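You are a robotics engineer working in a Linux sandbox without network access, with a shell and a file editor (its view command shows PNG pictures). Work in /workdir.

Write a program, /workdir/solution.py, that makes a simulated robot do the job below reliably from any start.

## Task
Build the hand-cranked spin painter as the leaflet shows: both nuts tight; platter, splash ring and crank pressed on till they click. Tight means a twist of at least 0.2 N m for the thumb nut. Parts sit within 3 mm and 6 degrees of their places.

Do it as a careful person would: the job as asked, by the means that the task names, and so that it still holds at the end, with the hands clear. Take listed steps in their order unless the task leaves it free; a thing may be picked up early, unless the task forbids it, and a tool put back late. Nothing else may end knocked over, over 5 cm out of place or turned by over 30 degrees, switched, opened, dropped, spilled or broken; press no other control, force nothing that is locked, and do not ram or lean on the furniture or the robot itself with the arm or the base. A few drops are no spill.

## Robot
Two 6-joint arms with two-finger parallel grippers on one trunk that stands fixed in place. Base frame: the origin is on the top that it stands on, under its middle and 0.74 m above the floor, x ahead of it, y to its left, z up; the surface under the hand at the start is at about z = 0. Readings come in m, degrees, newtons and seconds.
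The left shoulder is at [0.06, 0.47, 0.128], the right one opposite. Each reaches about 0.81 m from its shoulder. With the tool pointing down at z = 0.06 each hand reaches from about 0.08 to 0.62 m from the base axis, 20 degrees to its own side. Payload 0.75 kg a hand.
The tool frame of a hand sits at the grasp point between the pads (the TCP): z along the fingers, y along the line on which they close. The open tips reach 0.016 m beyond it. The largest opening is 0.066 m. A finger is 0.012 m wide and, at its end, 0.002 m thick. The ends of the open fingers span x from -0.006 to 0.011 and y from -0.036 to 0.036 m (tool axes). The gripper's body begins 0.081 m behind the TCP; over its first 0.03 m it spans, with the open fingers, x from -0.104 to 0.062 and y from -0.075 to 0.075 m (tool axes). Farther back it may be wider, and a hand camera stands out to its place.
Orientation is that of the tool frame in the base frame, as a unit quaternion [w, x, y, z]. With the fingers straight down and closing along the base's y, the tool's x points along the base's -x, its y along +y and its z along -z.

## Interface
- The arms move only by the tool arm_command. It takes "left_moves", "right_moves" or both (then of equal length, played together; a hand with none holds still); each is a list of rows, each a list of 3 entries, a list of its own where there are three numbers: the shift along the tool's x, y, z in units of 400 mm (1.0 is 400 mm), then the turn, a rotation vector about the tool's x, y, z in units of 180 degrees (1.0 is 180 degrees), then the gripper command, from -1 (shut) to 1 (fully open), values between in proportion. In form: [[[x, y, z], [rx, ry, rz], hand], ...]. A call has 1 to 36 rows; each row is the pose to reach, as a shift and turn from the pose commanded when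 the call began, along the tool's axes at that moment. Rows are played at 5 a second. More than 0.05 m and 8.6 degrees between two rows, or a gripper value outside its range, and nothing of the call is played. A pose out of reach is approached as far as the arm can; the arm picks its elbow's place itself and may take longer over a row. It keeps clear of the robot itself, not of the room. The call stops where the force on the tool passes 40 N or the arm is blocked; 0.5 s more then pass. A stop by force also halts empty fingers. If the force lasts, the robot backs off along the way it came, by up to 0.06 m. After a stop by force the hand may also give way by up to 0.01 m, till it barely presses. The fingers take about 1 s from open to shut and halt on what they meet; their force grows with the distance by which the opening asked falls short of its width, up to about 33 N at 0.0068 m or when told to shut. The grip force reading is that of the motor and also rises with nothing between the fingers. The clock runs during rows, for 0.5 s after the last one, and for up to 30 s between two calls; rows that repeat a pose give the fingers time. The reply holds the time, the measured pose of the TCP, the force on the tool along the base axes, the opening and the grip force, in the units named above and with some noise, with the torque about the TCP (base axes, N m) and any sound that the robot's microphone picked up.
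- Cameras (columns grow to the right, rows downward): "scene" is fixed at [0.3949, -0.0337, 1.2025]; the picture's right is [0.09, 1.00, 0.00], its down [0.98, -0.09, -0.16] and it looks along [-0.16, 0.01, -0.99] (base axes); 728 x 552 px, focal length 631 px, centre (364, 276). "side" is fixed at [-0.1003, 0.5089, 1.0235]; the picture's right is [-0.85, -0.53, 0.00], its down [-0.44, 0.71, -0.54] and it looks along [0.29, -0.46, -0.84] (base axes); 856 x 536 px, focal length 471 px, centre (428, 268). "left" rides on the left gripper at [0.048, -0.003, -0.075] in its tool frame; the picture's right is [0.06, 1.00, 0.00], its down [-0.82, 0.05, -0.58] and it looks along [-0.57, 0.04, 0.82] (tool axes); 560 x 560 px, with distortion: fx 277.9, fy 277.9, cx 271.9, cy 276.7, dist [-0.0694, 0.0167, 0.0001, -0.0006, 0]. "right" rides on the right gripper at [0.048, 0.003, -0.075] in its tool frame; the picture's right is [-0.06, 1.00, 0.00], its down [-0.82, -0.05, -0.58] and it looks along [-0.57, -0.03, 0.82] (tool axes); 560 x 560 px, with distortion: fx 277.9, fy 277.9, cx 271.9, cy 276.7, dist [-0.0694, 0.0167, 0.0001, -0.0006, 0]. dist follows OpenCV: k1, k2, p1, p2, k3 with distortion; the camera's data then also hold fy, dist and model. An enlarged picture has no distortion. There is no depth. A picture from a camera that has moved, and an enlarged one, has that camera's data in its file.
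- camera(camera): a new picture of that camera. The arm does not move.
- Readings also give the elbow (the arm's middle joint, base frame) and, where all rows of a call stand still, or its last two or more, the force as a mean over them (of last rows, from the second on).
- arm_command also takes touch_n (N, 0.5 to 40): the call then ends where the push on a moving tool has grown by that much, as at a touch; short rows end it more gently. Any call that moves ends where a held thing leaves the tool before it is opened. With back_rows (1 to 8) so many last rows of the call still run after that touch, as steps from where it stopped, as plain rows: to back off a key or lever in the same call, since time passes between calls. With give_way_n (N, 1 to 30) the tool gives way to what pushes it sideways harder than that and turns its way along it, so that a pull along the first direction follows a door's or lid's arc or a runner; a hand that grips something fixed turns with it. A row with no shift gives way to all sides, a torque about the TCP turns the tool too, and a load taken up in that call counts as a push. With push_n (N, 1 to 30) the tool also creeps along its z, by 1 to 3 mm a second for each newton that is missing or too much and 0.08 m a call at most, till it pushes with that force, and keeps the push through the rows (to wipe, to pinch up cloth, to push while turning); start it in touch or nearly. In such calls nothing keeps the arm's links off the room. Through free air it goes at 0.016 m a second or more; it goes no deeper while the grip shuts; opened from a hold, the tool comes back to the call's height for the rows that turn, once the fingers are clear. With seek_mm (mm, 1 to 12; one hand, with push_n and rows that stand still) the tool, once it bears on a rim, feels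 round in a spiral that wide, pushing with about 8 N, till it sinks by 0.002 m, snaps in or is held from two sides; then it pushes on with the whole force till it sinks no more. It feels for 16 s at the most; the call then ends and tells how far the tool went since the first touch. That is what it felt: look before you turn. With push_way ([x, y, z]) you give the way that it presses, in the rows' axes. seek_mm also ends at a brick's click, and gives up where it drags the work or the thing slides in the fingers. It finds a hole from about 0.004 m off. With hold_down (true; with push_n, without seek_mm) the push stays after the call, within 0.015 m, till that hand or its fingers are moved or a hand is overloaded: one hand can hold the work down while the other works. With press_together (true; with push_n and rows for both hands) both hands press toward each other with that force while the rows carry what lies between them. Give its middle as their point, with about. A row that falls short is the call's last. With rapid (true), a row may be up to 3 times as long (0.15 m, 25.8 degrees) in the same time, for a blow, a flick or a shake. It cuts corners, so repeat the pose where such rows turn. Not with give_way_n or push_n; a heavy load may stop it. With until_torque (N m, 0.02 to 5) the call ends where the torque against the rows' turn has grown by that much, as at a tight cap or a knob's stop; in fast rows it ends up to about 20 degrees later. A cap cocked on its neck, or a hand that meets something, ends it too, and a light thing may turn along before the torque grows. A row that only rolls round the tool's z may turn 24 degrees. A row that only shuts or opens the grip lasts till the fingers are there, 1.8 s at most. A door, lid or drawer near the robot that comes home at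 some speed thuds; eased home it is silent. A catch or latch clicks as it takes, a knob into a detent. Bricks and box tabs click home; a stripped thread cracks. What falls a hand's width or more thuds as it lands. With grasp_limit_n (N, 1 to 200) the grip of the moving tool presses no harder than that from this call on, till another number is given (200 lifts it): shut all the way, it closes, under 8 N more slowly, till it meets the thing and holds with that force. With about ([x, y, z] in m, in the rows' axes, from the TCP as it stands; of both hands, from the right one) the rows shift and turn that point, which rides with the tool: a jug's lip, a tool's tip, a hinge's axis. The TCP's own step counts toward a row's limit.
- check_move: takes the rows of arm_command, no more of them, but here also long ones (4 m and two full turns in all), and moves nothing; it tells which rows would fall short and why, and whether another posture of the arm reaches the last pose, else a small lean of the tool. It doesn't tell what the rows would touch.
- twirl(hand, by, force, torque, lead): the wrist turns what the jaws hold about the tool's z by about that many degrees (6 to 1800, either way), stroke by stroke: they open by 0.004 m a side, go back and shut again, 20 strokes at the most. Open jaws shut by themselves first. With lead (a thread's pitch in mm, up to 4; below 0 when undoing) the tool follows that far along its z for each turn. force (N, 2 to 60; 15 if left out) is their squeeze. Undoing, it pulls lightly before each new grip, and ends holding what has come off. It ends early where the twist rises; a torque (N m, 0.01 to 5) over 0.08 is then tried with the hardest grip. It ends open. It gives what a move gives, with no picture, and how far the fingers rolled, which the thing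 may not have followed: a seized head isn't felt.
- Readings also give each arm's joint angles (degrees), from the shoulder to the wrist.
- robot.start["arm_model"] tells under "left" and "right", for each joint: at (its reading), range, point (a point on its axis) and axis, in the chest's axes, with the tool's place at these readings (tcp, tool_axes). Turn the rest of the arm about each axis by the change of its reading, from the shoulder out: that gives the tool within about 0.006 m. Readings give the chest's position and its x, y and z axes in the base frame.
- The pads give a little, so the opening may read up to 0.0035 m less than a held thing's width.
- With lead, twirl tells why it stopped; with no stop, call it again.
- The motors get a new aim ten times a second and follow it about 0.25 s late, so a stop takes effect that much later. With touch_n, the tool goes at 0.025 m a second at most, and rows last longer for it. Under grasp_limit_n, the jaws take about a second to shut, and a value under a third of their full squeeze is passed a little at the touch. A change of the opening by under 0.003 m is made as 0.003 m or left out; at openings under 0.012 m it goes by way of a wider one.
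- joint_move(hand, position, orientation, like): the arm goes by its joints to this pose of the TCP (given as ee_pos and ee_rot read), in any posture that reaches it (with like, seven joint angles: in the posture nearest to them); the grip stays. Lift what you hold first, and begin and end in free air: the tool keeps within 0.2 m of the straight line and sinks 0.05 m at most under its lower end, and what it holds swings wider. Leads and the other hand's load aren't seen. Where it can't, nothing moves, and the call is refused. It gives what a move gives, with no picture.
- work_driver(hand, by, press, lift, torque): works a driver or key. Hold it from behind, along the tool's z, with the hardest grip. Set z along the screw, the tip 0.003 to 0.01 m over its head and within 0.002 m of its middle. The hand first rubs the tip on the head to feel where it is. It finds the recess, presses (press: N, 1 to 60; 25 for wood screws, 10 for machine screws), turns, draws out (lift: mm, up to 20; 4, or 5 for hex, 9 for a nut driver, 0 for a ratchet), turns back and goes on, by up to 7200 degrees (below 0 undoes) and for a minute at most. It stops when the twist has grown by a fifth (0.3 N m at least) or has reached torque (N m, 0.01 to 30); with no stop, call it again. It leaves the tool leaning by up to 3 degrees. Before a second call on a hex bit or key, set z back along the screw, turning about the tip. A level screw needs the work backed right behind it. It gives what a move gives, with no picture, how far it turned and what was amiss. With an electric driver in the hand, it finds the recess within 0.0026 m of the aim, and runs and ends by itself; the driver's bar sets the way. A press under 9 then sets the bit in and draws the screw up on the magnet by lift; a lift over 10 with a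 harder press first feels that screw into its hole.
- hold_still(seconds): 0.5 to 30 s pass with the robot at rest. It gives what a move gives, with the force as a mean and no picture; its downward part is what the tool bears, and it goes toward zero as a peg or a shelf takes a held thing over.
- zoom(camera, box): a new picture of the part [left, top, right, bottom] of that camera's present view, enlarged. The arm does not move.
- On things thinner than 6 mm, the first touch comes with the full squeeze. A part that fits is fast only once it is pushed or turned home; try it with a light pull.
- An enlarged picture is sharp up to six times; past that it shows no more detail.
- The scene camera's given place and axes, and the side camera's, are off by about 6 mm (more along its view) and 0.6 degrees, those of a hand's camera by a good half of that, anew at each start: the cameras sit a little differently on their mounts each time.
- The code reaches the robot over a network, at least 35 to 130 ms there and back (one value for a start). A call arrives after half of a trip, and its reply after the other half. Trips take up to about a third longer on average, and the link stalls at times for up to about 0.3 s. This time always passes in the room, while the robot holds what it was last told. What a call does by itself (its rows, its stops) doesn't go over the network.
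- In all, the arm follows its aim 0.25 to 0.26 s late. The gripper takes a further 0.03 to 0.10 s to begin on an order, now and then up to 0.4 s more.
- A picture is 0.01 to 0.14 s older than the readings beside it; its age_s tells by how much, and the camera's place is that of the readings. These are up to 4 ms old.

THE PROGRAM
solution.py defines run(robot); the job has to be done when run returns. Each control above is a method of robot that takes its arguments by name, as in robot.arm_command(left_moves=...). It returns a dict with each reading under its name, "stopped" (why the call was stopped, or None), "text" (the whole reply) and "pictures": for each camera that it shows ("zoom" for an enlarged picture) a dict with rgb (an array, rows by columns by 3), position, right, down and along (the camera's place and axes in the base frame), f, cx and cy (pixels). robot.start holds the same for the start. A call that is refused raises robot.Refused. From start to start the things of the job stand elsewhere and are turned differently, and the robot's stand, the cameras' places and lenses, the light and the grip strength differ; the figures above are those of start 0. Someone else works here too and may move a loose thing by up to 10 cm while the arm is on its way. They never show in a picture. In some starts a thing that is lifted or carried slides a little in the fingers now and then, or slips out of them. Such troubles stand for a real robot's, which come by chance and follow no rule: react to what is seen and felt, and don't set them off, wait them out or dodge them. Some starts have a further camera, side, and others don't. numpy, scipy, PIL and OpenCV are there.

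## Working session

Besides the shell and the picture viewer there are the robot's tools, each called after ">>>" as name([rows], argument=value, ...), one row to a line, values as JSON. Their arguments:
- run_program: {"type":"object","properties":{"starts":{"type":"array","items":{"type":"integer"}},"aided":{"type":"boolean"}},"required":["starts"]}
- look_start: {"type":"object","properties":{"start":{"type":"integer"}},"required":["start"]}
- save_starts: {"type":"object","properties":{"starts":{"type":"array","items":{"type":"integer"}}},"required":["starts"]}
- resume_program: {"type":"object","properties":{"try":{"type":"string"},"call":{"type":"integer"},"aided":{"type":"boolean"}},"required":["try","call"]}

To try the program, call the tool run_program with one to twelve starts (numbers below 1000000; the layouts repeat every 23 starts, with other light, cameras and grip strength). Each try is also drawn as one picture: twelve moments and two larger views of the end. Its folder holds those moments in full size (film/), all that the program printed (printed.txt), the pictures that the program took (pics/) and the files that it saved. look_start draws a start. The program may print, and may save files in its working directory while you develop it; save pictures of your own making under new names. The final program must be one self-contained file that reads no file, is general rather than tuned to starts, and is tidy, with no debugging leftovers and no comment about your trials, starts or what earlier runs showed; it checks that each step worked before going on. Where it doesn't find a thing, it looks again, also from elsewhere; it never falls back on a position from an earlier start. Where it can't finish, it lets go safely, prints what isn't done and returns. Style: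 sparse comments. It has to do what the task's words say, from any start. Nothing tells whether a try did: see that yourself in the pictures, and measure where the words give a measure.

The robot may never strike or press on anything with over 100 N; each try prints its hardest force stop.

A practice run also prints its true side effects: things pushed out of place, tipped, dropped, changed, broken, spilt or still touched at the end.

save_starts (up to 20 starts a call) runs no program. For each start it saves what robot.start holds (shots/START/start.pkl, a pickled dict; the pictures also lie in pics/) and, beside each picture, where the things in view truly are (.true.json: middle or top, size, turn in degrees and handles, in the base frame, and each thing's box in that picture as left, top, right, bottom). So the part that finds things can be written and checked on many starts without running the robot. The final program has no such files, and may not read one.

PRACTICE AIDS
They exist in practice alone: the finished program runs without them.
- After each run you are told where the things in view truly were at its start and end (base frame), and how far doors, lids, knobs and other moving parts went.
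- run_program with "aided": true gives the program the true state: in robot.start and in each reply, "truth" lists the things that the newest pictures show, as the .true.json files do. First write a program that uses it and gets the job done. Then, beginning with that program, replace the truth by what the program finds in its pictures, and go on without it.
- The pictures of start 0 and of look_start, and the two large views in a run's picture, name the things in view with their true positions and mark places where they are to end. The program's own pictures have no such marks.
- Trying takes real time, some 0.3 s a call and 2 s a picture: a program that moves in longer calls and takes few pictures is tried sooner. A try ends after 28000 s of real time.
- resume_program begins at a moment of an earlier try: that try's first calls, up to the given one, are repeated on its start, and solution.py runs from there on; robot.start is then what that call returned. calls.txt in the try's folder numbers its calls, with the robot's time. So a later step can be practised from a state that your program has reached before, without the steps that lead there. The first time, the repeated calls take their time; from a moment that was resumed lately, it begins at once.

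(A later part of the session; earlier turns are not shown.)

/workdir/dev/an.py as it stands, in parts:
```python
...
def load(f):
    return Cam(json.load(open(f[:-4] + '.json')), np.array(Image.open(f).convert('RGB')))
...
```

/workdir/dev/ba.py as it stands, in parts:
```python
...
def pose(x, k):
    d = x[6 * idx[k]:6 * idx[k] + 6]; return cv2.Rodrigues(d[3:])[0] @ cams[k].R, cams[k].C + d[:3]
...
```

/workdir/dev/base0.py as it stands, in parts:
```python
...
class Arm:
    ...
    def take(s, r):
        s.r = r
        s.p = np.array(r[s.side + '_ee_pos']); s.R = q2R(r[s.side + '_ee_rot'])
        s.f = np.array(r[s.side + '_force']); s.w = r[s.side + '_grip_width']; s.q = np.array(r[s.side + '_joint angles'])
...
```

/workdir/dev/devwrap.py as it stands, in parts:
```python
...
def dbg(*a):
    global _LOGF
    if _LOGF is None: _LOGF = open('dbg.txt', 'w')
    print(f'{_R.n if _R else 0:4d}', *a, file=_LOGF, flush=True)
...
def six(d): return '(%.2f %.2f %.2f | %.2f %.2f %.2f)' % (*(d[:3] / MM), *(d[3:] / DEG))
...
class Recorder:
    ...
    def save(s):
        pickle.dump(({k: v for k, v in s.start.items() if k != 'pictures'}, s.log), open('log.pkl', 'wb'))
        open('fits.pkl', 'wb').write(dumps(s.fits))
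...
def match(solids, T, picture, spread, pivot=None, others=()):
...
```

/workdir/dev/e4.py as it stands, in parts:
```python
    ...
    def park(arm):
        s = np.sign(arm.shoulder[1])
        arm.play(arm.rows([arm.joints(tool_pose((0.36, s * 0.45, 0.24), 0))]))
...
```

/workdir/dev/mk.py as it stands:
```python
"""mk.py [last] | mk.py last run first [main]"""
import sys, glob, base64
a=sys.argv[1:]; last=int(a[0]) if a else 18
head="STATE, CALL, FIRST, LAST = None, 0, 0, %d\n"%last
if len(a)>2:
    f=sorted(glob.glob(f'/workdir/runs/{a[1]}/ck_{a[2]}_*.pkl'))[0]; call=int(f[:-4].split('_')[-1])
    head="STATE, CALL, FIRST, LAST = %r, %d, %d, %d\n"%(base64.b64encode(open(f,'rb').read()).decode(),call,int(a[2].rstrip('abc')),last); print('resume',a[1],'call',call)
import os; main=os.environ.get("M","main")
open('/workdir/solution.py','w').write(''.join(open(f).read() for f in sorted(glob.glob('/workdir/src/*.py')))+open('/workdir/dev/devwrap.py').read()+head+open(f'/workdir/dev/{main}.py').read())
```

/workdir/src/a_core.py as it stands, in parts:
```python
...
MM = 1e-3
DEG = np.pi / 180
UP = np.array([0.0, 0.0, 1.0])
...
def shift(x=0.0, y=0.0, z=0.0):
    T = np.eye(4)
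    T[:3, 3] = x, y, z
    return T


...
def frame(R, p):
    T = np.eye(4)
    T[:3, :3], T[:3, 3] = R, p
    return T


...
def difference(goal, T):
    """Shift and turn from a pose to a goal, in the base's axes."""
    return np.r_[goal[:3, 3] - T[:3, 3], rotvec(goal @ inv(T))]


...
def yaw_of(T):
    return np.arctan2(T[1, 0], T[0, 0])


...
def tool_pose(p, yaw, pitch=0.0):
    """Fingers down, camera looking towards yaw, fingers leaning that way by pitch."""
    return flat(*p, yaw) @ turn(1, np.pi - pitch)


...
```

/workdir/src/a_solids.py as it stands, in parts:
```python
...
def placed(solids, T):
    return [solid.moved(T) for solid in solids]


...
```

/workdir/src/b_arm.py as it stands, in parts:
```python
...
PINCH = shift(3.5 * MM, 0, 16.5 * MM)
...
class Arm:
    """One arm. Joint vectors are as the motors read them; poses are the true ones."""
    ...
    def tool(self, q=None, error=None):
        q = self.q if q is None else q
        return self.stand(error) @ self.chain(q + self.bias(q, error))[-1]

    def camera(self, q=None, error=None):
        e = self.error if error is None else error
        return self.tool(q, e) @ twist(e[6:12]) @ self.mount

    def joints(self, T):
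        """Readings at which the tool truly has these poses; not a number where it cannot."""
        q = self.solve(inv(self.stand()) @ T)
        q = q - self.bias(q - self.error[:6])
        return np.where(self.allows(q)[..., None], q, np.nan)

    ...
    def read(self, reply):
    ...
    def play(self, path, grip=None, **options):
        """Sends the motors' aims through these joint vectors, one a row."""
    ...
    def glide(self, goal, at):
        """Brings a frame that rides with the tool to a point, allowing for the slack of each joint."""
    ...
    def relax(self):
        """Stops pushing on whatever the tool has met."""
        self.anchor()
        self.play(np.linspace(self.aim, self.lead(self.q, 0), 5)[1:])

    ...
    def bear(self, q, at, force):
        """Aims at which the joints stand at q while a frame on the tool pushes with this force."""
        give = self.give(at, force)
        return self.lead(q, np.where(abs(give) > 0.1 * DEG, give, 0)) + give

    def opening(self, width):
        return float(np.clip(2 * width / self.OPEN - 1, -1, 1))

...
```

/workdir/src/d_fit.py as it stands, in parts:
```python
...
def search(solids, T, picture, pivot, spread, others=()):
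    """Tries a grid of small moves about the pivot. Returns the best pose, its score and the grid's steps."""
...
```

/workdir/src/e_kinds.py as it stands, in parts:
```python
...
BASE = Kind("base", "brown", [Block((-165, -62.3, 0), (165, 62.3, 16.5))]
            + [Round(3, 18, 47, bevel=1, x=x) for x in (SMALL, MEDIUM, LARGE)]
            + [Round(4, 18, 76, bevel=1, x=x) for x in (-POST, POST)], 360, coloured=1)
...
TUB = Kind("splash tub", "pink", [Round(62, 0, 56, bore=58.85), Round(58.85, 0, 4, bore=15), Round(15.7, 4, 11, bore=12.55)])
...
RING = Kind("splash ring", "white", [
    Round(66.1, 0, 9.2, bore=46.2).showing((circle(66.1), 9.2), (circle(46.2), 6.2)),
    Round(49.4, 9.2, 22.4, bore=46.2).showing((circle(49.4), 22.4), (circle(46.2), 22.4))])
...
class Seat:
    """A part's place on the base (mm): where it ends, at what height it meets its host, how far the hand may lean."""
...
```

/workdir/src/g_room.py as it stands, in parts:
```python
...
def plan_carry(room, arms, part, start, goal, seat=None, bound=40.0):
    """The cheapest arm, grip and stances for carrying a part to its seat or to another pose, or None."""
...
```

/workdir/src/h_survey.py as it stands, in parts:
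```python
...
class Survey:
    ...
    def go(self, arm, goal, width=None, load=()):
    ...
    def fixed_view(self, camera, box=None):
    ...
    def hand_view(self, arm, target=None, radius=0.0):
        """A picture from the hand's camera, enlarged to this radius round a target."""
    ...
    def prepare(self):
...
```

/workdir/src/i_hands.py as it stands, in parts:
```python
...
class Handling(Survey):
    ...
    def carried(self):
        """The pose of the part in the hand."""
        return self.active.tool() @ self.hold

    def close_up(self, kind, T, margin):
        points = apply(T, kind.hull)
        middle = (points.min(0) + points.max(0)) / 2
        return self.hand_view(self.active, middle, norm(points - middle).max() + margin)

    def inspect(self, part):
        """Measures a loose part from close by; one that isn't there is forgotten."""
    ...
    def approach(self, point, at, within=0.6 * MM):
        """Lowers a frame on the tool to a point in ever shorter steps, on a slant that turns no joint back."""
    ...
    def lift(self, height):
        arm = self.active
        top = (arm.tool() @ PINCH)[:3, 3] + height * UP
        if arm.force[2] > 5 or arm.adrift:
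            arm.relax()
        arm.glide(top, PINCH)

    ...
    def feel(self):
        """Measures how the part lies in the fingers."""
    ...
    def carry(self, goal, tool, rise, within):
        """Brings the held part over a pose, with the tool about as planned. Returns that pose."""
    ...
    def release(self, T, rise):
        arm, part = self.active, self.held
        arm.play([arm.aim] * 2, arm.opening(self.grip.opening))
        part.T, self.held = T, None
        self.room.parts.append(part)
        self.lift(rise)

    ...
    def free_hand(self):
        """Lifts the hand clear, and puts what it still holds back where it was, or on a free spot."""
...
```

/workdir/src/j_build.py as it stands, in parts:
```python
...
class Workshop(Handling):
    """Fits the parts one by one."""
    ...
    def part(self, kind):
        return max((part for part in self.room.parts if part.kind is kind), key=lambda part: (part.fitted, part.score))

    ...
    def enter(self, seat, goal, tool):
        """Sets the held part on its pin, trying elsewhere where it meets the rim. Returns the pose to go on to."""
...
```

View /workdir/v/z1.png

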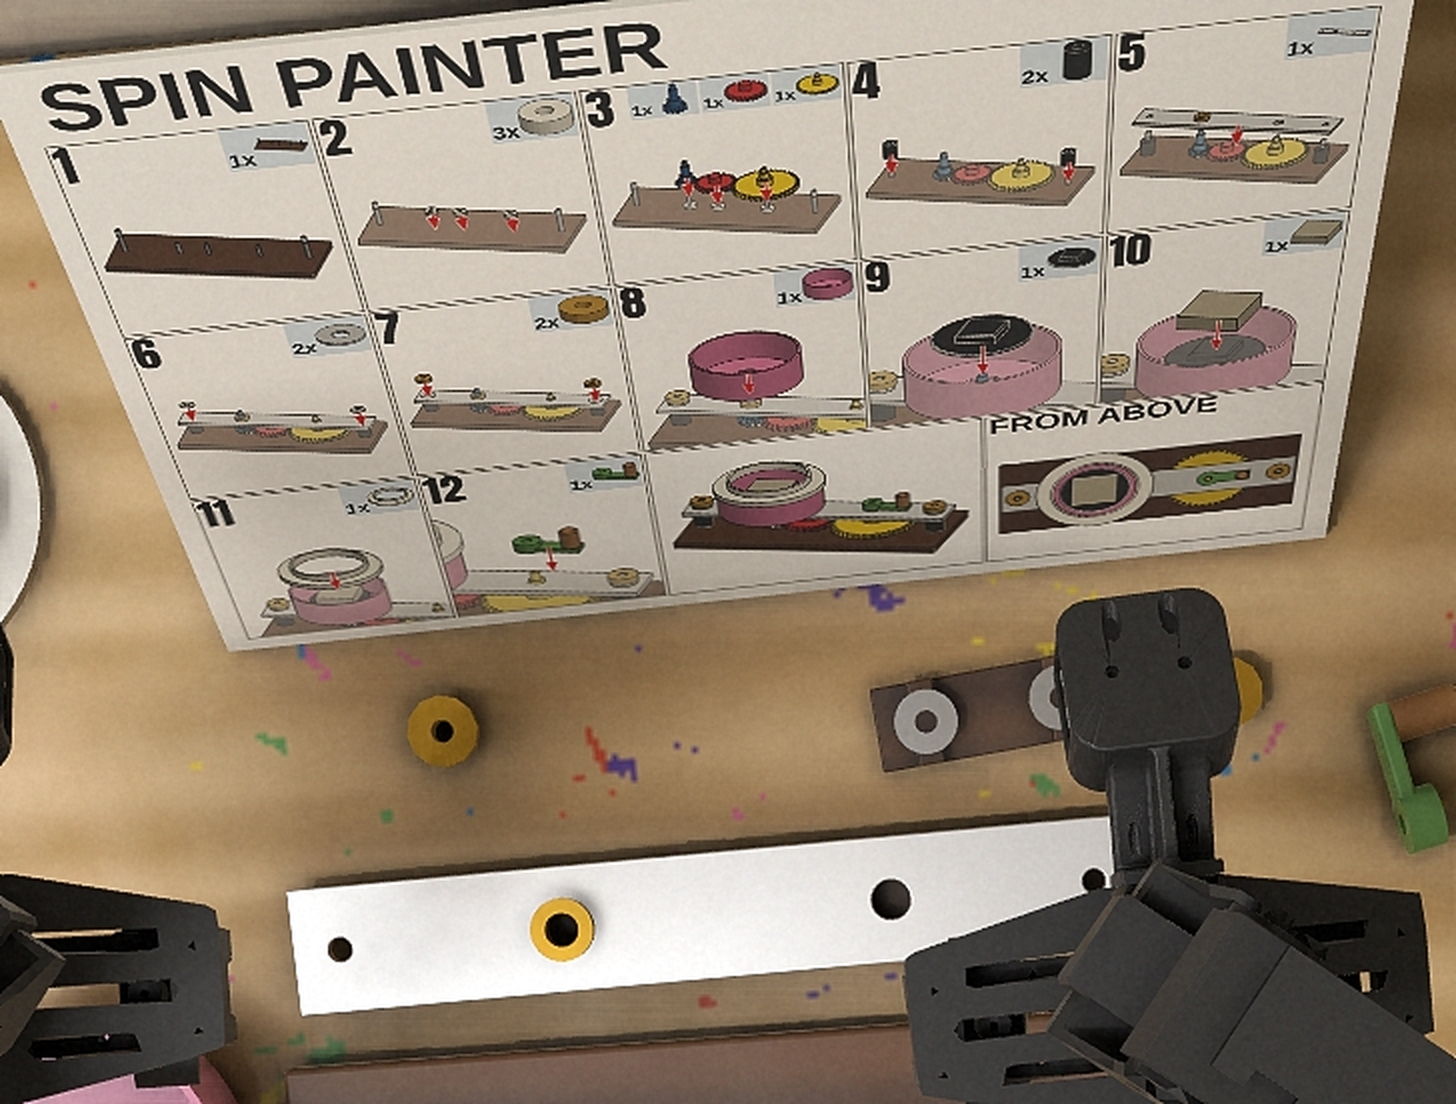

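```bash
cd /workdir/dev; cat > x6.py <<'EOF'

def truth(robot, *names):
    r = robot.camera(camera='scene')
    return [(t['name'][7:], t.get('middle'), t.get('size')) for t in r.get('truth', []) if any(n in t['name'] for n in names)]
def run(robot):
    robot = Recorder(robot); t = time.time(); k = -1
    try:
        ws = Workshop(robot); ws.prepare(); ws.part(BASE).fitted = True
        tub, ring = ws.part(TUB), ws.part(RING)
        seat = Seat(RING, 0, 50, 56, TUB, lean=15, period=30)
        goal = tub.T @ shift(z=50 * MM)
        plan = plan_carry(ws.room, ws.arms.values(), ring, ring.T, goal, seat); arm = plan.arm
        dbg(truth(robot, 'splash'))
        ws.go(arm, plan.place.hover, plan.grip.opening); ws.inspect(tub); ws.inspect(tub)
        ws.take(plan)
        goal = ws.carry(tub.T @ shift(z=50 * MM), plan.place.tool, 0.03, 0.6 * DEG)
        for top in (6, 12, 18, 26, 37, 44):
            goal = ws.enter(seat, goal, plan.place.tool)
            R = (goal @ inv(ws.hold))[:3, :3]
            for force in np.linspace(4, top, 2 + top // 4):
                q = arm.joints(frame(R, ws.carried[:3, 3] - R @ ws.hold[:3, 3]))
                reply = arm.play(np.linspace(arm.aim, arm.bear(q, PINCH, -force * UP), 4)[1:])
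                dbg('   press %.0f' % force, six(difference(ws.carried, goal)), arm.force, arm.reply[arm.side + '_ft_torque'])
                if reply['stopped']: break
            arm.relax(); ws.feel(); dbg('relieved', six(difference(ws.carried, goal)), truth(robot, 'splash'))
            ws.lift(15 * MM); tr = truth(robot, 'splash'); dbg('PULL', top, six(difference(ws.carried, goal)), arm.force, tr)
            ws.close_up(RING, ws.carried, 0.02)
            z = [m[2] for n, m, s in tr if 'tub' in n]
            if z and z[0] > 0.032: break
            goal = ws.carry(goal, plan.place.tool, 0.03, 0.6 * DEG)
    except Exception:
        dbg(traceback.format_exc()); print(k, traceback.format_exc()[-80:])
    finally:
        robot.save()
EOF
M=x6 python mk.py; python -c "
import json,glob
print(json.load(open(glob.glob('/workdir/shots/0/pics/*scene.true.json')[0]))[:1] if glob.glob('/workdir/shots/0/pics/*scene.true.json') else glob.glob('/workdir/shots/0/*'))"
```

```text
Traceback (most recent call last):
  File "<string>", line 3, in <module>
    print(json.load(open(glob.glob('/workdir/shots/0/pics/*scene.true.json')[0]))[:1] if glob.glob('/workdir/shots/0/pics/*scene.true.json') else glob.glob('/workdir/shots/0/*'))
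          ~~~~~~~~~~~~~~~~~~~~~~~~~~~~~~~~~~~~~~~~~~~~~~~~~~~~~~~~~~~~~~~~~~~~~~~^^^^
KeyError: slice(None, 1, None)
```

```bash
cd /workdir; python -c "
import json,glob
d=json.load(open(glob.glob('/workdir/shots/0/pics/*scene.true.json')[0])); print(d.keys()); k=list(d)[0]; print({k:str(v)[:500] for k,v in d.items()})"; grep -n "truth" dev/*.py | head -8
```

```text
dict_keys(['time_s', 'things'])
{'time_s': '0.0', 'things': "[{'name': 'spinner base', 'centre': [0.251, 0.03, 0.038], 'size': [0.33, 0.125, 0.076], 'yaw': -91.0, 'tilt': 0, 'foot_top_z': [0.0, 0.076], 'box': [303, 267, 481, 344]}, {'name': 'axle collar', 'centre': [0.311, -0.302, 0.004], 'size': [0.02, 0.02, 0.008], 'yaw': -151.0, 'tilt': 0, 'foot_top_z': [0.0, 0.008], 'box': [214, 348, 226, 358]}, {'name': 'axle collar', 'centre': [0.07, -0.038, 0.004], 'size': [0.02, 0.02, 0.008], 'yaw': 64.0, 'tilt': 0, 'foot_top_z': [0.0, 0.008], 'box': [343, 212, 35"}
dev/c1.py:14:            k=KN[t['name']]; T,sc=match(k.solids,truth_pose(t),p,[.025,.025,0,0,0,0.05*(k.period>0)])
dev/devwrap.py:43:            s.log.append((name, kw, {k: v for k, v in r.items() if k not in ('pictures', 'truth')}))
dev/f2.py:13:    truth=[t for t in json.load(open(f'../shots/{s}/pics/000_scene.true.json'))['things'] if t['name'] in KN]
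dev/f2.py:19:                shown.append(T); d=min([norm(T[:3,3]-truth_pose(t)[:3,3]) for t in truth if KN[t['name']] is k]+[9])
dev/lib.py:39:def truth_pose(t):
dev/x6.py:2:def truth(robot, *names):
dev/x6.py:4:    return [(t['name'][7:], t.get('middle'), t.get('size')) for t in r.get('truth', []) if any(n in t['name'] for n in names)]
dev/x6.py:13:        dbg(truth(robot, 'splash'))
```

```bash
cd /workdir/dev; python - <<'EOF'
s=open('x6.py').read()
s=s.replace("""    return [(t['name'][7:], t.get('middle'), t.get('size')) for t in r.get('truth', []) if any(n in t['name'] for n in names)]""",
"""    tr = r.get('truth', []); tr = tr.get('things', tr) if isinstance(tr, dict) else tr
    return [(t['name'][7:], t['centre'], (t.get('foot_top_z'), t.get('tilt'), {k: v for k, v in t.items() if k not in ('name', 'centre', 'size', 'yaw', 'tilt', 'foot_top_z', 'box')})) for t in tr if any(n in t['name'] for n in names)]""")
open('x6.py','w').write(s)
EOF
M=x6 python mk.py
```

```text
(no output)
```

>>> run_program(starts=[0,1], aided=true)

```text
start 0: the program ran to its end; ended at 220 s after 215 calls; force stops 0; side effects: spin ring is still touched; picture: runs/036_start0/film.png
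truly, at the start (base frame, m): spinner base middle [0.251, 0.03, 0.038], turned -91.0 degrees; axle collar middle [0.311, -0.302, 0.004], turned -151.0 degrees; axle collar middle [0.07, -0.038, 0.004], turned 64.0 degrees; axle collar middle [0.166, -0.306, 0.004], turned 166.0 degrees; large gear middle [0.402, -0.424, 0.026], turned -46.0 degrees; medium gear middle [0.0, -0.155, 0.013], turned 2.0 degrees; small gear middle [0.18, -0.247, 0.03], turned 178.0 degrees; bridge plate middle [0.36, 0.02, 0.02], turned -90.0 degrees; long spacer middle [0.109, -0.153, 0.018], turned 59.0 degrees; washer middle [0.425, -0.066, 0.014], turned -85.0 degrees; long spacer middle [0.285, -0.439, 0.018], turned 59.0 degrees; washer middle [0.43, -0.118, 0.014], turned -85.0 degrees; splash tub middle [0.283, 0.274, 0.028], turned -90.0 degrees; small blank canvas middle [0.057, 0.279, 0.009], turned -160.0 degrees; thumb nut middle [0.426, -0.181, 0.007], turned 162.0 degrees; thumb nut middle [0.438, 0.118, 0.007], turned 62.0 degrees
truly, at the end (base frame, m): spinner base middle [0.251, 0.03, 0.038], turned -91.0 degrees; axle collar middle [0.311, -0.302, 0.004], turned -151.0 degrees; axle collar middle [0.07, -0.038, 0.004], turned 64.0 degrees; axle collar middle [0.166, -0.306, 0.004], turned 166.0 degrees; large gear middle [0.402, -0.424, 0.026], turned -46.0 degrees; medium gear middle [0.0, -0.155, 0.013], turned 2.0 degrees; small gear middle [0.18, -0.247, 0.03], turned 178.0 degrees; bridge plate middle [0.36, 0.02, 0.02], turned -90.0 degrees; long spacer middle [0.109, -0.153, 0.018], turned 59.0 degrees; washer middle [0.425, -0.066, 0.014], turned -85.0 degrees; long spacer middle [0.285, -0.439, 0.018], turned 59.0 degrees; washer middle [0.43, -0.118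, 0.014], turned -85.0 degrees; splash tub middle [0.281, 0.277, 0.028], turned -90.0 degrees; small blank canvas middle [0.057, 0.279, 0.009], turned -160.0 degrees; thumb nut middle [0.426, -0.181, 0.007], turned 162.0 degrees; thumb nut middle [0.438, 0.118, 0.007], turned 62.0 degrees
-1  {kind.name} does not go on")
<run_path>.Failed: the splash ring does not go on

start 1: the program ran to its end; ended at 122 s after 72 calls; force stops 0; side effects: none; picture: runs/036_start1/film.png
truly, at the start (base frame, m): spinner base middle [0.304, 0.041, 0.038], turned -91.0 degrees; axle collar middle [0.163, -0.239, 0.004], turned 23.0 degrees; axle collar middle [0.256, -0.245, 0.004], turned -104.0 degrees; axle collar middle [0.105, -0.321, 0.004], turned 96.0 degrees; large gear middle [0.373, -0.226, 0.026], turned -90.0 degrees; medium gear middle [0.446, -0.415, 0.013], turned 97.0 degrees; small gear middle [0.221, -0.163, 0.03], turned 21.0 degrees; bridge plate middle [0.411, 0.012, 0.02], turned -89.0 degrees; long spacer middle [0.126, -0.062, 0.018], turned 134.0 degrees; washer middle [0.492, 0.01, 0.014], turned -86.0 degrees; long spacer middle [0.28, -0.475, 0.018], turned 134.0 degrees; washer middle [0.496, -0.041, 0.014], turned -86.0 degrees; splash tub middle [0.272, 0.311, 0.028], turned -90.0 degrees; small blank canvas middle [0.142, 0.104, 0.009], turned 60.0 degrees; thumb nut middle [0.48, 0.084, 0.007], turned -100.0 degrees; thumb nut middle [0.162, 0.036, 0.007], turned -52.0 degrees
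truly, at the end (base frame, m): spinner base middle [0.304, 0.041, 0.038], turned -91.0 degrees; axle collar middle [0.163, -0.239, 0.004], turned 23.0 degrees; axle collar middle [0.256, -0.245, 0.004], turned -104.0 degrees; axle collar middle [0.105, -0.321, 0.004], turned 96.0 degrees; large gear middle [0.373, -0.226, 0.026], turned -90.0 degrees; medium gear middle [0.446, -0.415, 0.013], turned 97.0 degrees; small gear middle [0.221, -0.163, 0.03], turned 21.0 degrees; bridge plate middle [0.411, 0.012, 0.02], turned -89.0 degrees; long spacer middle [0.126, -0.062, 0.018], turned 134.0 degrees; washer middle [0.492, 0.01, 0.014], turned -86.0 degrees; long spacer middle [0.28, -0.475, 0.018], turned 134.0 degrees; washer middle [0.496, -0.041, 0.014], turned -86.0 degrees; splash tub middle [0.316, 0.35, 0.028], turned -90.0 degrees; small blank canvas middle [0.142, 0.104, 0.009], turned 60.0 degrees; thumb nut middle [0.48, 0.084, 0.007], turned -100.0 degrees; thumb nut middle [0.162, 0.036, 0.007], turned -52.0 degrees
-1 ad been seen")
<run_path>.Failed: the splash tub was not where it had been seen
```

```bash
cd /workdir; awk '$1>=102' runs/036_start0/dbg.txt | grep -v 'approach\| fit ' | cut -c1-220 | head -70
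```

```text
 103 [('tub', [0.283, 0.274, 0.028], ([0.0, 0.056], 0, {}))]
 105 inspect splash tub [281.6 274.8 0.0 | 0.0 tilt 0.0] 0.75 0.98
 106 inspect splash tub [281.6 274.8 0.0 | 0.0 tilt 0.0] 0.73 0.94
 108 inspect splash ring [540.4 325.8 0.0 | 0.0 tilt 0.0] 0.72 0.97
 115 grasp width 0.002 0.0032 33.6
 117 feel splash ring (0.88 -0.04 0.16 | 0.28 -0.11 -0.00) 0.74 width 0.002
 117    carry (-258.45 -51.02 53.20 | -0.47 -1.97 -14.71)
 119 feel splash ring (-0.00 0.01 0.02 | -0.04 0.00 0.00) 0.78 width 0.002
 119    carry (-1.62 0.85 -0.05 | 0.10 0.22 -0.20)
 125    lower [0.16 0.13 3.78] [0.7 0.1 2.1]
 126    lower [ 0.5  -0.02  1.22] [0.3 0.1 1.9]
 127    lower [-0.18  0.29 -0.34] [ 0.9 -0.3  2.1]
 128 feel splash ring (0.00 -0.03 0.01 | 0.01 0.01 -0.00) 0.79 width 0.002
 128 peck [0. 0.] (-0.19 0.27 1.15 | -0.48 -0.89 0.22) -3.7 [ 0.9 -0.3  2.1]
 129    press 4 (-2.31 1.08 -0.12 | 0.03 0.11 0.21) [-2.8  1.5  6.2] [-0.17, -0.12, 0.01]
 130    press 5 (-2.19 0.77 -0.15 | -0.03 0.09 0.23) [ 0.4 -0.3  8.8] [0.0, 0.08, -0.02]
 131    press 6 (-1.96 0.56 -0.26 | -0.07 0.03 0.22) [ 1.3 -0.3  8.9] [0.0, 0.04, -0.02]
 133 feel splash ring (0.13 -0.05 -0.22 | 0.21 -0.00 -0.00) 0.79 width 0.002
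 134 relieved (-1.75 0.83 0.30 | -0.19 -0.03 0.29) [('tub', [0.281, 0.276, 0.028], ([0.0, 0.056], 0, {}))]
 136 PULL 6 (-1.49 0.83 14.28 | 0.40 0.79 0.33) [ 1.2 -0.2 -4.2] [('tub', [0.281, 0.276, 0.028], ([0.0, 0.056], 0, {}))]
 137    carry (1.49 -0.83 15.72 | -0.40 -0.79 -0.33)
 139 feel splash ring (-0.08 0.03 0.11 | -0.10 -0.07 0.00) 0.77 width 0.002
 139    carry (-0.84 0.81 -0.65 | 0.30 0.44 -0.03)
 151    lower [0.5  0.15 5.47] [-0.5 -1.7  5.6]
 152 feel splash ring (0.33 -0.19 -0.65 | 0.78 0.54 -0.01) 0.81 width 0.002
 152 peck [0. 0.] (0.08 0.16 7.60 | -1.53 -0.99 -0.36) 3.7 [-0.5 -1.7  5.6]
 160    lower [-0.1  -0.75  5.19] [ 1.5 -3.8  6.3]
 161 feel splash ring (0.43 0.24 0.46 | -0.87 1.87 0.02) 0.79 width 0.002
 161 peck [-0.25 -0.75] (-0.56 -1.09 6.20 | -0.25 -0.21 -0.40) 0.6 [ 1.5 -3.8  6.3]
 168    lower [0.59 0.11 4.95] [1.  0.8 6. ]
 169 feel splash ring (0.54 -0.07 -0.32 | 0.36 0.27 -0.00) 0.80 width 0.002
 169 peck [ 1.   -0.25] (1.07 0.08 6.73 | -0.84 -0.47 -0.33) 1.8 [1.  0.8 6. ]
 176    lower [-0.12 -0.44  5.77] [-1.2  0.2  7.8]
 177 feel splash ring (0.06 -0.03 -0.16 | 0.17 0.32 -0.00) 0.81 width 0.002
 177 peck [-1.    0.75] (-1.21 0.33 7.43 | -1.32 -0.88 -0.15) 3.3 [-1.2  0.2  7.8]
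 184    lower [ 0.73 -0.8   6.24] [ 0.6 -1.1  9.1]
 185 feel splash ring (0.18 -0.04 -0.19 | 0.29 0.69 -0.00) 0.80 width 0.002
 185 peck [0.  1.5] (0.54 0.76 7.91 | -1.74 -0.89 -0.40) 4.2 [ 0.6 -1.1  9.1]
 187    carry (-0.13 -0.82 9.75 | 1.19 0.18 0.21)
 189 feel splash ring (-0.22 0.20 0.79 | -0.94 -0.07 -0.00) 0.78 width 0.002
 189    carry (-0.78 0.16 -0.39 | -0.62 1.07 0.08)
 191 feel splash ring (-0.02 0.03 0.07 | -0.04 0.02 -0.00) 0.79 width 0.002
 191    carry (-0.09 0.95 -1.09 | 0.03 0.22 0.12)
 197    lower [ 0.51 -0.26  5.07] [ 0.6 -1.   4.1]
 198 feel splash ring (0.17 -0.08 -0.21 | 0.23 0.06 0.00) 0.80 width 0.002
 198 peck [ 1.   -1.25] (1.31 -1.49 6.76 | -0.67 -0.65 0.10) 1.8 [ 0.6 -1.   4.1]
 204    lower [0.39 0.07 5.22] [0.1 0.5 6. ]
 205 feel splash ring (0.08 0.06 -0.09 | -0.03 0.06 -0.00) 0.79 width 0.002
 205 peck [-0.5   1.75] (-0.16 1.91 6.80 | -0.58 -0.60 0.30) 1.8 [0.1 0.5 6. ]
 212    lower [-0.09 -0.76  5.15] [-3.5  1.7  7.1]
 213 feel splash ring (0.12 -0.07 -0.10 | 0.16 0.59 -0.00) 0.79 width 0.002
 213 peck [-1.75 -1.  ] (-2.00 -1.76 6.74 | -0.72 -0.44 0.35) 1.7 [-3.5  1.7  7.1]
 215 Traceback (most recent call last):
  File "solution.py", line 1924, in run
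    goal = ws.enter(seat, goal, plan.place.tool)
  File "solution.py", line 1688, in enter
    raise Failed(f"the {kind.name} does not go on")
<run_path>.Failed: the splash ring does not go on
```

```bash
cd /workdir/dev; python - <<'EOF'
s=open('x6.py').read()
a=s.index("        tub, ring"); b=s.index("            R = (goal")
s=s[:a]+'''        seat = Seat(RING, 0, 50, 56, TUB, lean=15, period=30)
        for attempt in range(4):
            try:
                ws.search({TUB: 1, RING: 1})
                tub, ring = ws.part(TUB), ws.part(RING)
                goal = tub.T @ shift(z=50 * MM)
                plan = plan_carry(ws.room, ws.arms.values(), ring, ring.T, goal, seat); arm = plan.arm
                ws.go(arm, plan.place.hover, plan.grip.opening); ws.inspect(tub); ws.inspect(tub)
                ws.take(plan); break
            except Failed as e:
                dbg('TROUBLE', e); ws.free_hand(); ws.park()
        for top in (37, 18, 8):
            goal = ws.carry(tub.T @ shift(z=50 * MM), plan.place.tool, 0.03, 0.6 * DEG)
            T, sc = match(TUB.solids, tub.T, ws.close_up(TUB, tub.T, 0.01), [5 * MM, 5 * MM, 0, 0, 0, 0], others=placed(RING.solids, ws.carried))
            tub.T = T; goal[:2, 3] = T[:2, 3]
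            goal = ws.enter(seat, goal, plan.place.tool)
'''+s[b:]
s=s.replace("            goal = ws.carry(goal, plan.place.tool, 0.03, 0.6 * DEG)\n","").replace("2 + top // 4","2 + top // 3")
s=s.replace("ws.lift(15 * MM); tr","ws.lift(15 * MM); ws.feel(); tr")
open('x6.py','w').write(s)
EOF
M=x6 python mk.py
```

```text
(no output)
```

>>> run_program(starts=[0,1], aided=true)

```text
start 0: the program ran to its end; ended at 239 s after 233 calls; force stops 1, the hardest at 40 N; side effects: spin ring is still touched; picture: runs/037_start0/film.png
truly, at the start (base frame, m): spinner base middle [0.251, 0.03, 0.038], turned -91.0 degrees; axle collar middle [0.311, -0.302, 0.004], turned -151.0 degrees; axle collar middle [0.07, -0.038, 0.004], turned 64.0 degrees; axle collar middle [0.166, -0.306, 0.004], turned 166.0 degrees; large gear middle [0.402, -0.424, 0.026], turned -46.0 degrees; medium gear middle [0.0, -0.155, 0.013], turned 2.0 degrees; small gear middle [0.18, -0.247, 0.03], turned 178.0 degrees; bridge plate middle [0.36, 0.02, 0.02], turned -90.0 degrees; long spacer middle [0.109, -0.153, 0.018], turned 59.0 degrees; washer middle [0.425, -0.066, 0.014], turned -85.0 degrees; long spacer middle [0.285, -0.439, 0.018], turned 59.0 degrees; washer middle [0.43, -0.118, 0.014], turned -85.0 degrees; splash tub middle [0.283, 0.274, 0.028], turned -90.0 degrees; small blank canvas middle [0.057, 0.279, 0.009], turned -160.0 degrees; thumb nut middle [0.426, -0.181, 0.007], turned 162.0 degrees; thumb nut middle [0.438, 0.118, 0.007], turned 62.0 degrees
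truly, at the end (base frame, m): spinner base middle [0.251, 0.03, 0.038], turned -91.0 degrees; axle collar middle [0.311, -0.302, 0.004], turned -151.0 degrees; axle collar middle [0.07, -0.038, 0.004], turned 64.0 degrees; axle collar middle [0.166, -0.306, 0.004], turned 166.0 degrees; large gear middle [0.402, -0.424, 0.026], turned -46.0 degrees; medium gear middle [0.0, -0.155, 0.013], turned 2.0 degrees; small gear middle [0.18, -0.247, 0.03], turned 178.0 degrees; bridge plate middle [0.36, 0.02, 0.02], turned -90.0 degrees; long spacer middle [0.109, -0.153, 0.018], turned 59.0 degrees; washer middle [0.425, -0.066, 0.014], turned -85.0 degrees; long spacer middle [0.285, -0.439, 0.018], turned 59.0 degrees; washer middle [0.43, -0.118, 0.014], turned -85.0 degrees; splash tub middle [0.279, 0.278, 0.028], turned -90.0 degrees; small blank canvas middle [0.057, 0.279, 0.009], turned -160.0 degrees; thumb nut middle [0.426, -0.181, 0.007], turned 162.0 degrees; thumb nut middle [0.438, 0.118, 0.007], turned 62.0 degrees
-1  {kind.name} does not go on")
<run_path>.Failed: the splash ring does not go on

start 1: the program ran to its end; ended at 230 s after 203 calls; force stops 1, the hardest at 41 N; side effects: spin ring is still touched; picture: runs/037_start1/film.png
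truly, at the start (base frame, m): spinner base middle [0.304, 0.041, 0.038], turned -91.0 degrees; axle collar middle [0.163, -0.239, 0.004], turned 23.0 degrees; axle collar middle [0.256, -0.245, 0.004], turned -104.0 degrees; axle collar middle [0.105, -0.321, 0.004], turned 96.0 degrees; large gear middle [0.373, -0.226, 0.026], turned -90.0 degrees; medium gear middle [0.446, -0.415, 0.013], turned 97.0 degrees; small gear middle [0.221, -0.163, 0.03], turned 21.0 degrees; bridge plate middle [0.411, 0.012, 0.02], turned -89.0 degrees; long spacer middle [0.126, -0.062, 0.018], turned 134.0 degrees; washer middle [0.492, 0.01, 0.014], turned -86.0 degrees; long spacer middle [0.28, -0.475, 0.018], turned 134.0 degrees; washer middle [0.496, -0.041, 0.014], turned -86.0 degrees; splash tub middle [0.272, 0.311, 0.028], turned -90.0 degrees; small blank canvas middle [0.142, 0.104, 0.009], turned 60.0 degrees; thumb nut middle [0.48, 0.084, 0.007], turned -100.0 degrees; thumb nut middle [0.162, 0.036, 0.007], turned -52.0 degrees
truly, at the end (base frame, m): spinner base middle [0.304, 0.041, 0.038], turned -91.0 degrees; axle collar middle [0.163, -0.239, 0.004], turned 23.0 degrees; axle collar middle [0.256, -0.245, 0.004], turned -104.0 degrees; axle collar middle [0.105, -0.321, 0.004], turned 96.0 degrees; large gear middle [0.373, -0.226, 0.026], turned -90.0 degrees; medium gear middle [0.446, -0.415, 0.013], turned 97.0 degrees; small gear middle [0.221, -0.163, 0.03], turned 21.0 degrees; bridge plate middle [0.411, 0.012, 0.02], turned -89.0 degrees; long spacer middle [0.126, -0.062, 0.018], turned 134.0 degrees; washer middle [0.492, 0.01, 0.014], turned -86.0 degrees; long spacer middle [0.28, -0.475, 0.018], turned 134.0 degrees; washer middle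 [0.496, -0.041, 0.014], turned -86.0 degrees; splash tub middle [0.269, 0.318, 0.028], turned -90.0 degrees; small blank canvas middle [0.142, 0.104, 0.009], turned 60.0 degrees; thumb nut middle [0.48, 0.084, 0.007], turned -100.0 degrees; thumb nut middle [0.162, 0.036, 0.007], turned -52.0 degrees
```

```bash
cd /workdir; for s in 0 1; do sed -n '/grasp width/,$p' runs/037_start$s/dbg.txt | grep -v 'approach\| fit \|lower\|carry' | cut -c1-200 | head -48; done
```

```text
 115 grasp width 0.002 0.0032 33.3
 117 feel splash ring (0.51 0.06 0.28 | 0.34 -0.13 -0.00) 0.73 width 0.002
 119 feel splash ring (0.00 -0.01 -0.01 | -0.01 -0.02 -0.00) 0.76 width 0.002
 128 feel splash ring (0.02 0.00 0.06 | 0.03 0.07 0.00) 0.81 width 0.002
 128 peck [0. 0.] (0.36 -0.36 1.21 | -0.52 -0.61 -0.03) -3.9 [ 0.2 -0.2  1.7]
 129    press 4 (-1.28 0.74 -0.32 | -0.05 0.16 0.32) [-1.5  2.1  6.6] [-0.24, -0.1, 0.0]
 130    press 7 (-1.11 0.73 -0.52 | -0.00 0.04 0.20) [ 1.8 -0.3  9.1] [-0.06, 0.07, -0.05]
 131    press 9 (-0.97 0.70 -0.94 | -0.06 -0.05 0.20) [ 0.7  0.2 12.2] [-0.06, 0.18, 0.07]
 132    press 12 (-1.13 0.75 -1.43 | -0.02 0.01 0.20) [ 0.6  0.4 16. ] [-0.02, 0.17, 0.0]
 133    press 14 (-1.09 0.63 -1.42 | -0.08 -0.06 0.19) [ 2.4 -0.2 19. ] [0.05, 0.34, -0.02]
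 134    press 17 (-1.19 0.64 -1.54 | -0.05 -0.02 0.18) [ 0.   0.8 20.4] [-0.02, 0.26, 0.12]
 135    press 19 (-1.20 0.65 -1.63 | -0.05 -0.01 0.18) [-1.   0.3 20.7] [-0.08, 0.09, 0.0]
 136    press 22 (-1.20 0.56 -1.62 | -0.06 -0.01 0.17) [ 0.7 -0.3 23.7] [0.04, 0.2, 0.02]
 137    press 24 (-1.13 0.33 -1.64 | -0.11 0.03 0.35) [ 0.4  0.6 26.2] [-0.13, 0.17, -0.06]
 138    press 27 (-1.13 0.33 -1.64 | -0.11 0.03 0.35) [ 1.  -0.4 27.9] [-0.03, 0.23, 0.09]
 139    press 29 (-1.30 0.45 -1.77 | -0.14 -0.00 0.05) [-0.3  0.9 31.7] [-0.02, 0.15, 0.07]
 140    press 32 (-1.19 0.19 -1.84 | -0.07 -0.05 0.29) [ 2.4 -0.5 32.7] [-0.05, 0.34, -0.01]
 141    press 34 (-1.38 0.26 -2.01 | -0.05 -0.02 0.19) [-1.2  1.6 36.6] [-0.08, 0.22, 0.12]
 142    [arm_command] stopped in row 3 (left hand): the force on the tool passed its limit at 40 N (the readings are from after the stop); the commanded pose is now the measured one
 142    press 37 (-1.14 0.98 -0.93 | 0.03 -0.21 0.19) [0.  0.9 6.3] [0.13, 0.18, -0.04]
 145 feel splash ring (0.14 -0.06 -0.41 | 0.30 0.01 -0.00) 0.82 width 0.002
 146 relieved (-1.58 1.05 0.22 | -0.19 0.01 0.18) [('tub', [0.282, 0.275, 0.028], ([0.0, 0.056], 0, {}))]
 148 feel splash ring (-0.05 0.03 0.12 | -0.10 -0.02 -0.00) 0.80 width 0.002
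 149 PULL 37 (0.45 0.03 16.26 | 0.35 0.61 0.29) [ 0.5  0.9 -3.5] [('tub', [0.282, 0.276, 0.028], ([0.0, 0.056], 0, {}))]
 152 feel splash ring (-0.02 0.02 0.04 | -0.09 -0.02 0.00) 0.76 width 0.002
 163 feel splash ring (0.03 -0.02 -0.06 | 0.08 0.10 -0.00) 0.80 width 0.002
 163 peck [0. 0.] (0.09 -0.37 1.53 | -1.09 -1.54 -0.72) -2.3 [-0.2 -1.1  3.2]
 172 feel splash ring (-0.00 0.00 0.07 | -0.04 0.03 0.00) 0.82 width 0.002
 172 peck [-0.25  0.75] (-0.20 1.00 1.59 | -1.00 -1.48 -0.32) -2.4 [2.4 0.  3.3]
 184 feel splash ring (0.32 -0.19 -0.67 | 0.73 0.63 -0.01) 0.81 width 0.002
 184 peck [-1.   -0.25] (-1.41 -0.77 7.33 | -1.44 -0.70 -0.77) 3.2 [ 0.9 -1.5  6.1]
 188 feel splash ring (-0.04 0.15 0.59 | -0.61 0.03 0.00) 0.79 width 0.002
 190 feel splash ring (-0.08 0.05 0.03 | -0.09 -0.05 -0.00) 0.79 width 0.002
 198 feel splash ring (0.10 -0.10 -0.32 | 0.35 0.13 0.00) 0.79 width 0.002
 198 peck [1.25 0.25] (1.23 -0.19 5.65 | -0.11 0.16 -0.07) -0.1 [-1.  -0.7 11.9]
 207 feel splash ring (0.19 0.04 -0.09 | -0.12 0.69 0.00) 0.75 width 0.002
 207 peck [ 0.25 -1.5 ] (0.41 -1.82 5.67 | -0.14 -0.11 -0.14) -0.1 [-1.7  0.2 13.1]
 215 feel splash ring (0.47 -0.03 -0.12 | 0.19 0.98 -0.00) 0.81 width 0.002
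 215 peck [-1.25  0.5 ] (-0.50 0.29 6.03 | -0.51 -0.15 0.03) 0.6 [ 3.2 -0.9  6.2]
 223 feel splash ring (-0.07 -0.05 -0.02 | -0.01 0.34 0.00) 0.81 width 0.002
 223 peck [1.25 1.25] (1.52 1.24 7.04 | -1.18 -0.64 -0.04) 2.6 [-1.4 -1.1  6.7]
 231 feel splash ring (0.54 0.10 0.01 | -0.18 1.12 -0.00) 0.80 width 0.002
 231 peck [-1.75  1.  ] (-2.48 0.48 6.41 | -0.91 -0.46 -0.22) 1.6 [-0.7 -0.7  7.4]
 233 Traceback (most recent call last):
  File "solution.py", line 1930, in run
    goal = ws.enter(seat, goal, plan.place.tool)
  File "solution.py", line 1688, in enter
    raise Failed(f"the {kind.name} does not go on")
  81 grasp width 0.0014 0.0032 32.6
  83 feel splash ring (-1.89 -0.64 -1.10 | 0.44 0.05 -0.00) 0.73 width 0.0014
  85 feel splash ring (0.07 0.03 -0.19 | 0.05 0.02 0.00) 0.75 width 0.0014
  96 feel splash ring (-0.00 -0.05 -0.18 | 0.15 -0.05 0.00) 0.78 width 0.0014
  96 peck [0. 0.] (-0.03 0.07 1.79 | -0.77 -0.85 -0.64) -2.9 [3.1 0.7 1.9]
  97    press 4 (-1.73 1.11 0.13 | -0.11 -0.07 -0.08) [-0.9  0.7  6.9] [0.0, 0.08, 0.01]
  98    press 7 (-1.64 0.96 -0.04 | -0.14 0.10 0.05) [-0.1  0.  12.4] [-0.01, 0.14, -0.01]
  99    press 9 (-1.70 1.10 -0.52 | -0.10 0.09 0.11) [-0.9  0.7 13.1] [-0.19, -0.1, -0.01]
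 100    press 12 (-1.55 1.13 -0.56 | -0.04 0.05 0.13) [ 0.3 -0.6 15.9] [-0.07, 0.09, -0.05]
 101    press 14 (-1.47 1.18 -0.56 | -0.04 0.05 0.24) [ 1.1 -0.4 17.6] [-0.04, 0.12, -0.06]
 102    press 17 (-1.44 1.15 -0.68 | -0.06 0.01 0.24) [ 1.7 -1.3 22. ] [0.07, 0.22, -0.09]
 103    press 19 (-1.53 1.16 -0.69 | -0.05 0.03 0.24) [ 0.  -0.6 22.2] [0.0, 0.19, 0.0]
 104    press 22 (-1.53 1.16 -0.69 | -0.05 0.03 0.24) [ 2.  -0.2 26.1] [0.05, 0.3, -0.02]
 105    press 24 (-1.63 1.30 -0.82 | 0.01 0.01 0.06) [ 0.2 -1.  28.1] [0.08, 0.29, 0.01]
 106    press 27 (-1.63 1.30 -0.82 | 0.01 0.01 0.06) [ 0.6 -0.7 29.2] [0.05, 0.18, -0.05]
 107    press 29 (-1.63 1.21 -0.86 | -0.04 0.05 0.14) [ 3.2 -0.6 33.6] [0.15, 0.28, -0.04]
 108    press 32 (-1.63 1.21 -0.86 | -0.04 0.05 0.14) [ 0.3 -0.9 35.2] [0.17, 0.15, -0.06]
 109    press 34 (-1.58 1.18 -0.89 | -0.07 -0.00 0.13) [ 0.8 -0.7 39.6] [0.23, 0.18, -0.02]
 110    [arm_command] stopped in row 2 (left hand): the force on the tool passed its limit at 41 N (the readings are from after the stop); the commanded pose is now the measured one
 110    press 37 (-1.37 1.10 -0.37 | -0.07 -0.14 0.15) [-0.2 -0.3  4.7] [0.08, 0.11, -0.02]
 113 feel splash ring (0.30 -0.19 -0.70 | 0.78 0.07 -0.00) 0.78 width 0.0014
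 114 relieved (-2.04 0.90 1.62 | -0.66 0.47 0.12) [('tub', [0.27, 0.313, 0.028], ([0.0, 0.056], 0, {}))]
 116 feel splash ring (0.02 0.01 -0.02 | -0.03 0.00 0.00) 0.79 width 0.0014
 117 PULL 37 (0.07 -0.35 16.94 | -0.48 0.91 0.21) [-0.6 -0.9 -3.2] [('tub', [0.27, 0.313, 0.028], ([0.0, 0.056], 0, {}))]
 120 feel splash ring (0.02 -0.00 0.04 | 0.06 0.01 -0.00) 0.75 width 0.0014
 130 feel splash ring (0.33 -0.46 -1.73 | 1.96 -0.00 0.00) 0.80 width 0.0014
 130 peck [0. 0.] (-0.32 -0.84 3.58 | -2.85 -0.62 -0.45) 0.9 [1.  0.9 5.1]
 134 feel splash ring (-0.20 0.44 1.58 | -1.81 0.08 0.00) 0.76 width 0.0014
 136 feel splash ring (-0.05 0.01 0.10 | -0.08 -0.02 -0.00) 0.75 width 0.0014
 145 feel splash ring (-0.04 0.03 0.14 | -0.19 -0.01 -0.00) 0.79 width 0.0014
 145 peck [0.25 0.5 ] (0.76 0.08 1.37 | 0.05 -0.23 -0.38) -4.4 [-4.3  0.7 -0.6]
 146    press 4 (0.38 0.20 0.19 | 0.18 0.05 -0.08) [ 2.  -0.1  6.7] [-0.05, 0.04, -0.05]
 147    press 6 (0.50 0.08 -0.01 | 0.16 0.00 -0.09) [ 1.  -0.5 10.6] [-0.01, 0.1, -0.02]
 148    press 8 (0.63 0.04 -0.43 | 0.11 -0.09 -0.09) [ 0.7 -1.  11.6] [0.04, 0.17, -0.03]
 149    press 10 (0.50 -0.11 -0.73 | 0.07 -0.01 -0.03) [-0.3 -0.6 15.1] [0.01, 0.1, -0.01]
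 150    press 12 (0.47 -0.09 -0.78 | 0.03 -0.08 -0.13) [-0.4  0.  17.1] [0.05, 0.11, 0.04]
 151    press 14 (0.41 -0.13 -0.73 | -0.02 -0.05 -0.15) [ 0.4 -0.9 19.3] [0.13, 0.18, 0.01]
 152    press 16 (0.46 -0.13 -0.71 | -0.05 -0.04 -0.09) [ 2.  -1.3 22.2] [0.18, 0.33, -0.02]
 153    press 18 (0.53 -0.21 -0.77 | -0.05 -0.10 -0.05) [ 1.2 -1.1 21. ] [0.0, 0.26, -0.1]
 155 feel splash ring (0.37 -0.16 -0.77 | 0.79 0.04 -0.00) 0.79 width 0.0014
 156 relieved (0.32 -0.01 0.56 | -0.66 0.26 -0.12) [('tub', [0.271, 0.314, 0.028], ([0.0, 0.056], 0, {}))]
 158 feel splash ring (-0.06 0.01 0.18 | -0.13 0.02 0.00) 0.78 width 0.0014
 159 PULL 18 (0.01 0.73 12.87 | -0.04 0.92 0.02) [ 0.4  0.5 -3.2] [('tub', [0.27, 0.315, 0.028], ([0.0, 0.056], 0, {}))]
 162 feel splash ring (-0.07 0.03 0.10 | -0.06 -0.01 -0.00) 0.75 width 0.0014
 171 feel splash ring (0.02 -0.17 -0.48 | 0.50 -0.08 -0.00) 0.78 width 0.0014
 171 peck [0. 0.] (0.07 -0.69 4.60 | -1.43 -1.65 -0.80) 1.1 [-0.1 -0.2  4.7]
 177 feel splash ring (-0.08 0.03 -0.02 | 0.01 0.09 -0.00) 0.79 width 0.0014
 177 peck [0.  0.5] (0.51 -0.03 8.47 | -1.36 -1.41 -0.60) 4.7 [ 2.1 -2.   5.8]
```

```bash
cd /workdir/dev; python - <<'EOF'
s=open('x6.py').read()
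a=s.index("        for top in (37"); b=s.index("    except Exception:")
s=s[:a]+'''        goal = ws.carry(tub.T @ shift(z=50 * MM), plan.place.tool, 0.03, 0.6 * DEG)
        T, sc = match(TUB.solids, tub.T, ws.close_up(TUB, tub.T, 0.01), [5 * MM, 5 * MM, 0, 0, 0, 0], others=placed(RING.solids, ws.carried))
        tub.T = T; goal[:2, 3] = T[:2, 3]
        goal = ws.enter(seat, goal, plan.place.tool)
        ws.release(goal, 0.03)
        def look():
            T, sc = match(RING.solids, ring.T, ws.close_up(RING, ring.T, 0.01), [4 * MM, 4 * MM, 4 * MM, 3 * DEG, 3 * DEG, 0], others=tub.solids)
            dbg('ring', pose(T), sc, truth(robot, 'splash')); return T
        top = goal[:3, 3] + 22.4 * MM * UP
        yaw = yaw_of(arm.tool()) + np.pi
        ws.go(arm, arm.joints(tool_pose(top + 0.035 * UP, yaw)), Arm.OPEN)
        T = look(); top[:2] = T[:2, 3]
        at = shift(2.5 * MM, 0, 0)
        ws.approach(top, at, 1.0 * MM)
        for h in range(2, 30, 2):
            arm.glide(top - h * MM * UP, at); dbg('down', h, ((arm.tool() @ at)[:3, 3] - top) / MM, arm.force, arm.width)
            if arm.force[2] > 5: break
        arm.sounds.clear()
        for force in (8, 11, 14, 17, 20, 23, 26, 29, 32, 35):
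            reply = arm.play(np.linspace(arm.aim, arm.bear(arm.q, at, -force * UP), 4)[1:])
            dbg('   press %.0f' % force, ((arm.tool() @ at)[:3, 3] - top) / MM, arm.force, arm.width, arm.reply[arm.side + '_grasp_force'])
            if reply['stopped'] or arm.sounds or (arm.tool() @ at)[2, 3] - top[2] < -0.03: break
        ws.hand_view(arm); ws.fixed_view('scene')
        arm.relax(); arm.play([arm.aim] * 2, arm.opening(0.058)); ws.lift(0.05); look()
'''+s[b:]
open('x6.py','w').write(s)
EOF
M=x6 python mk.py
```

```text
(no output)
```

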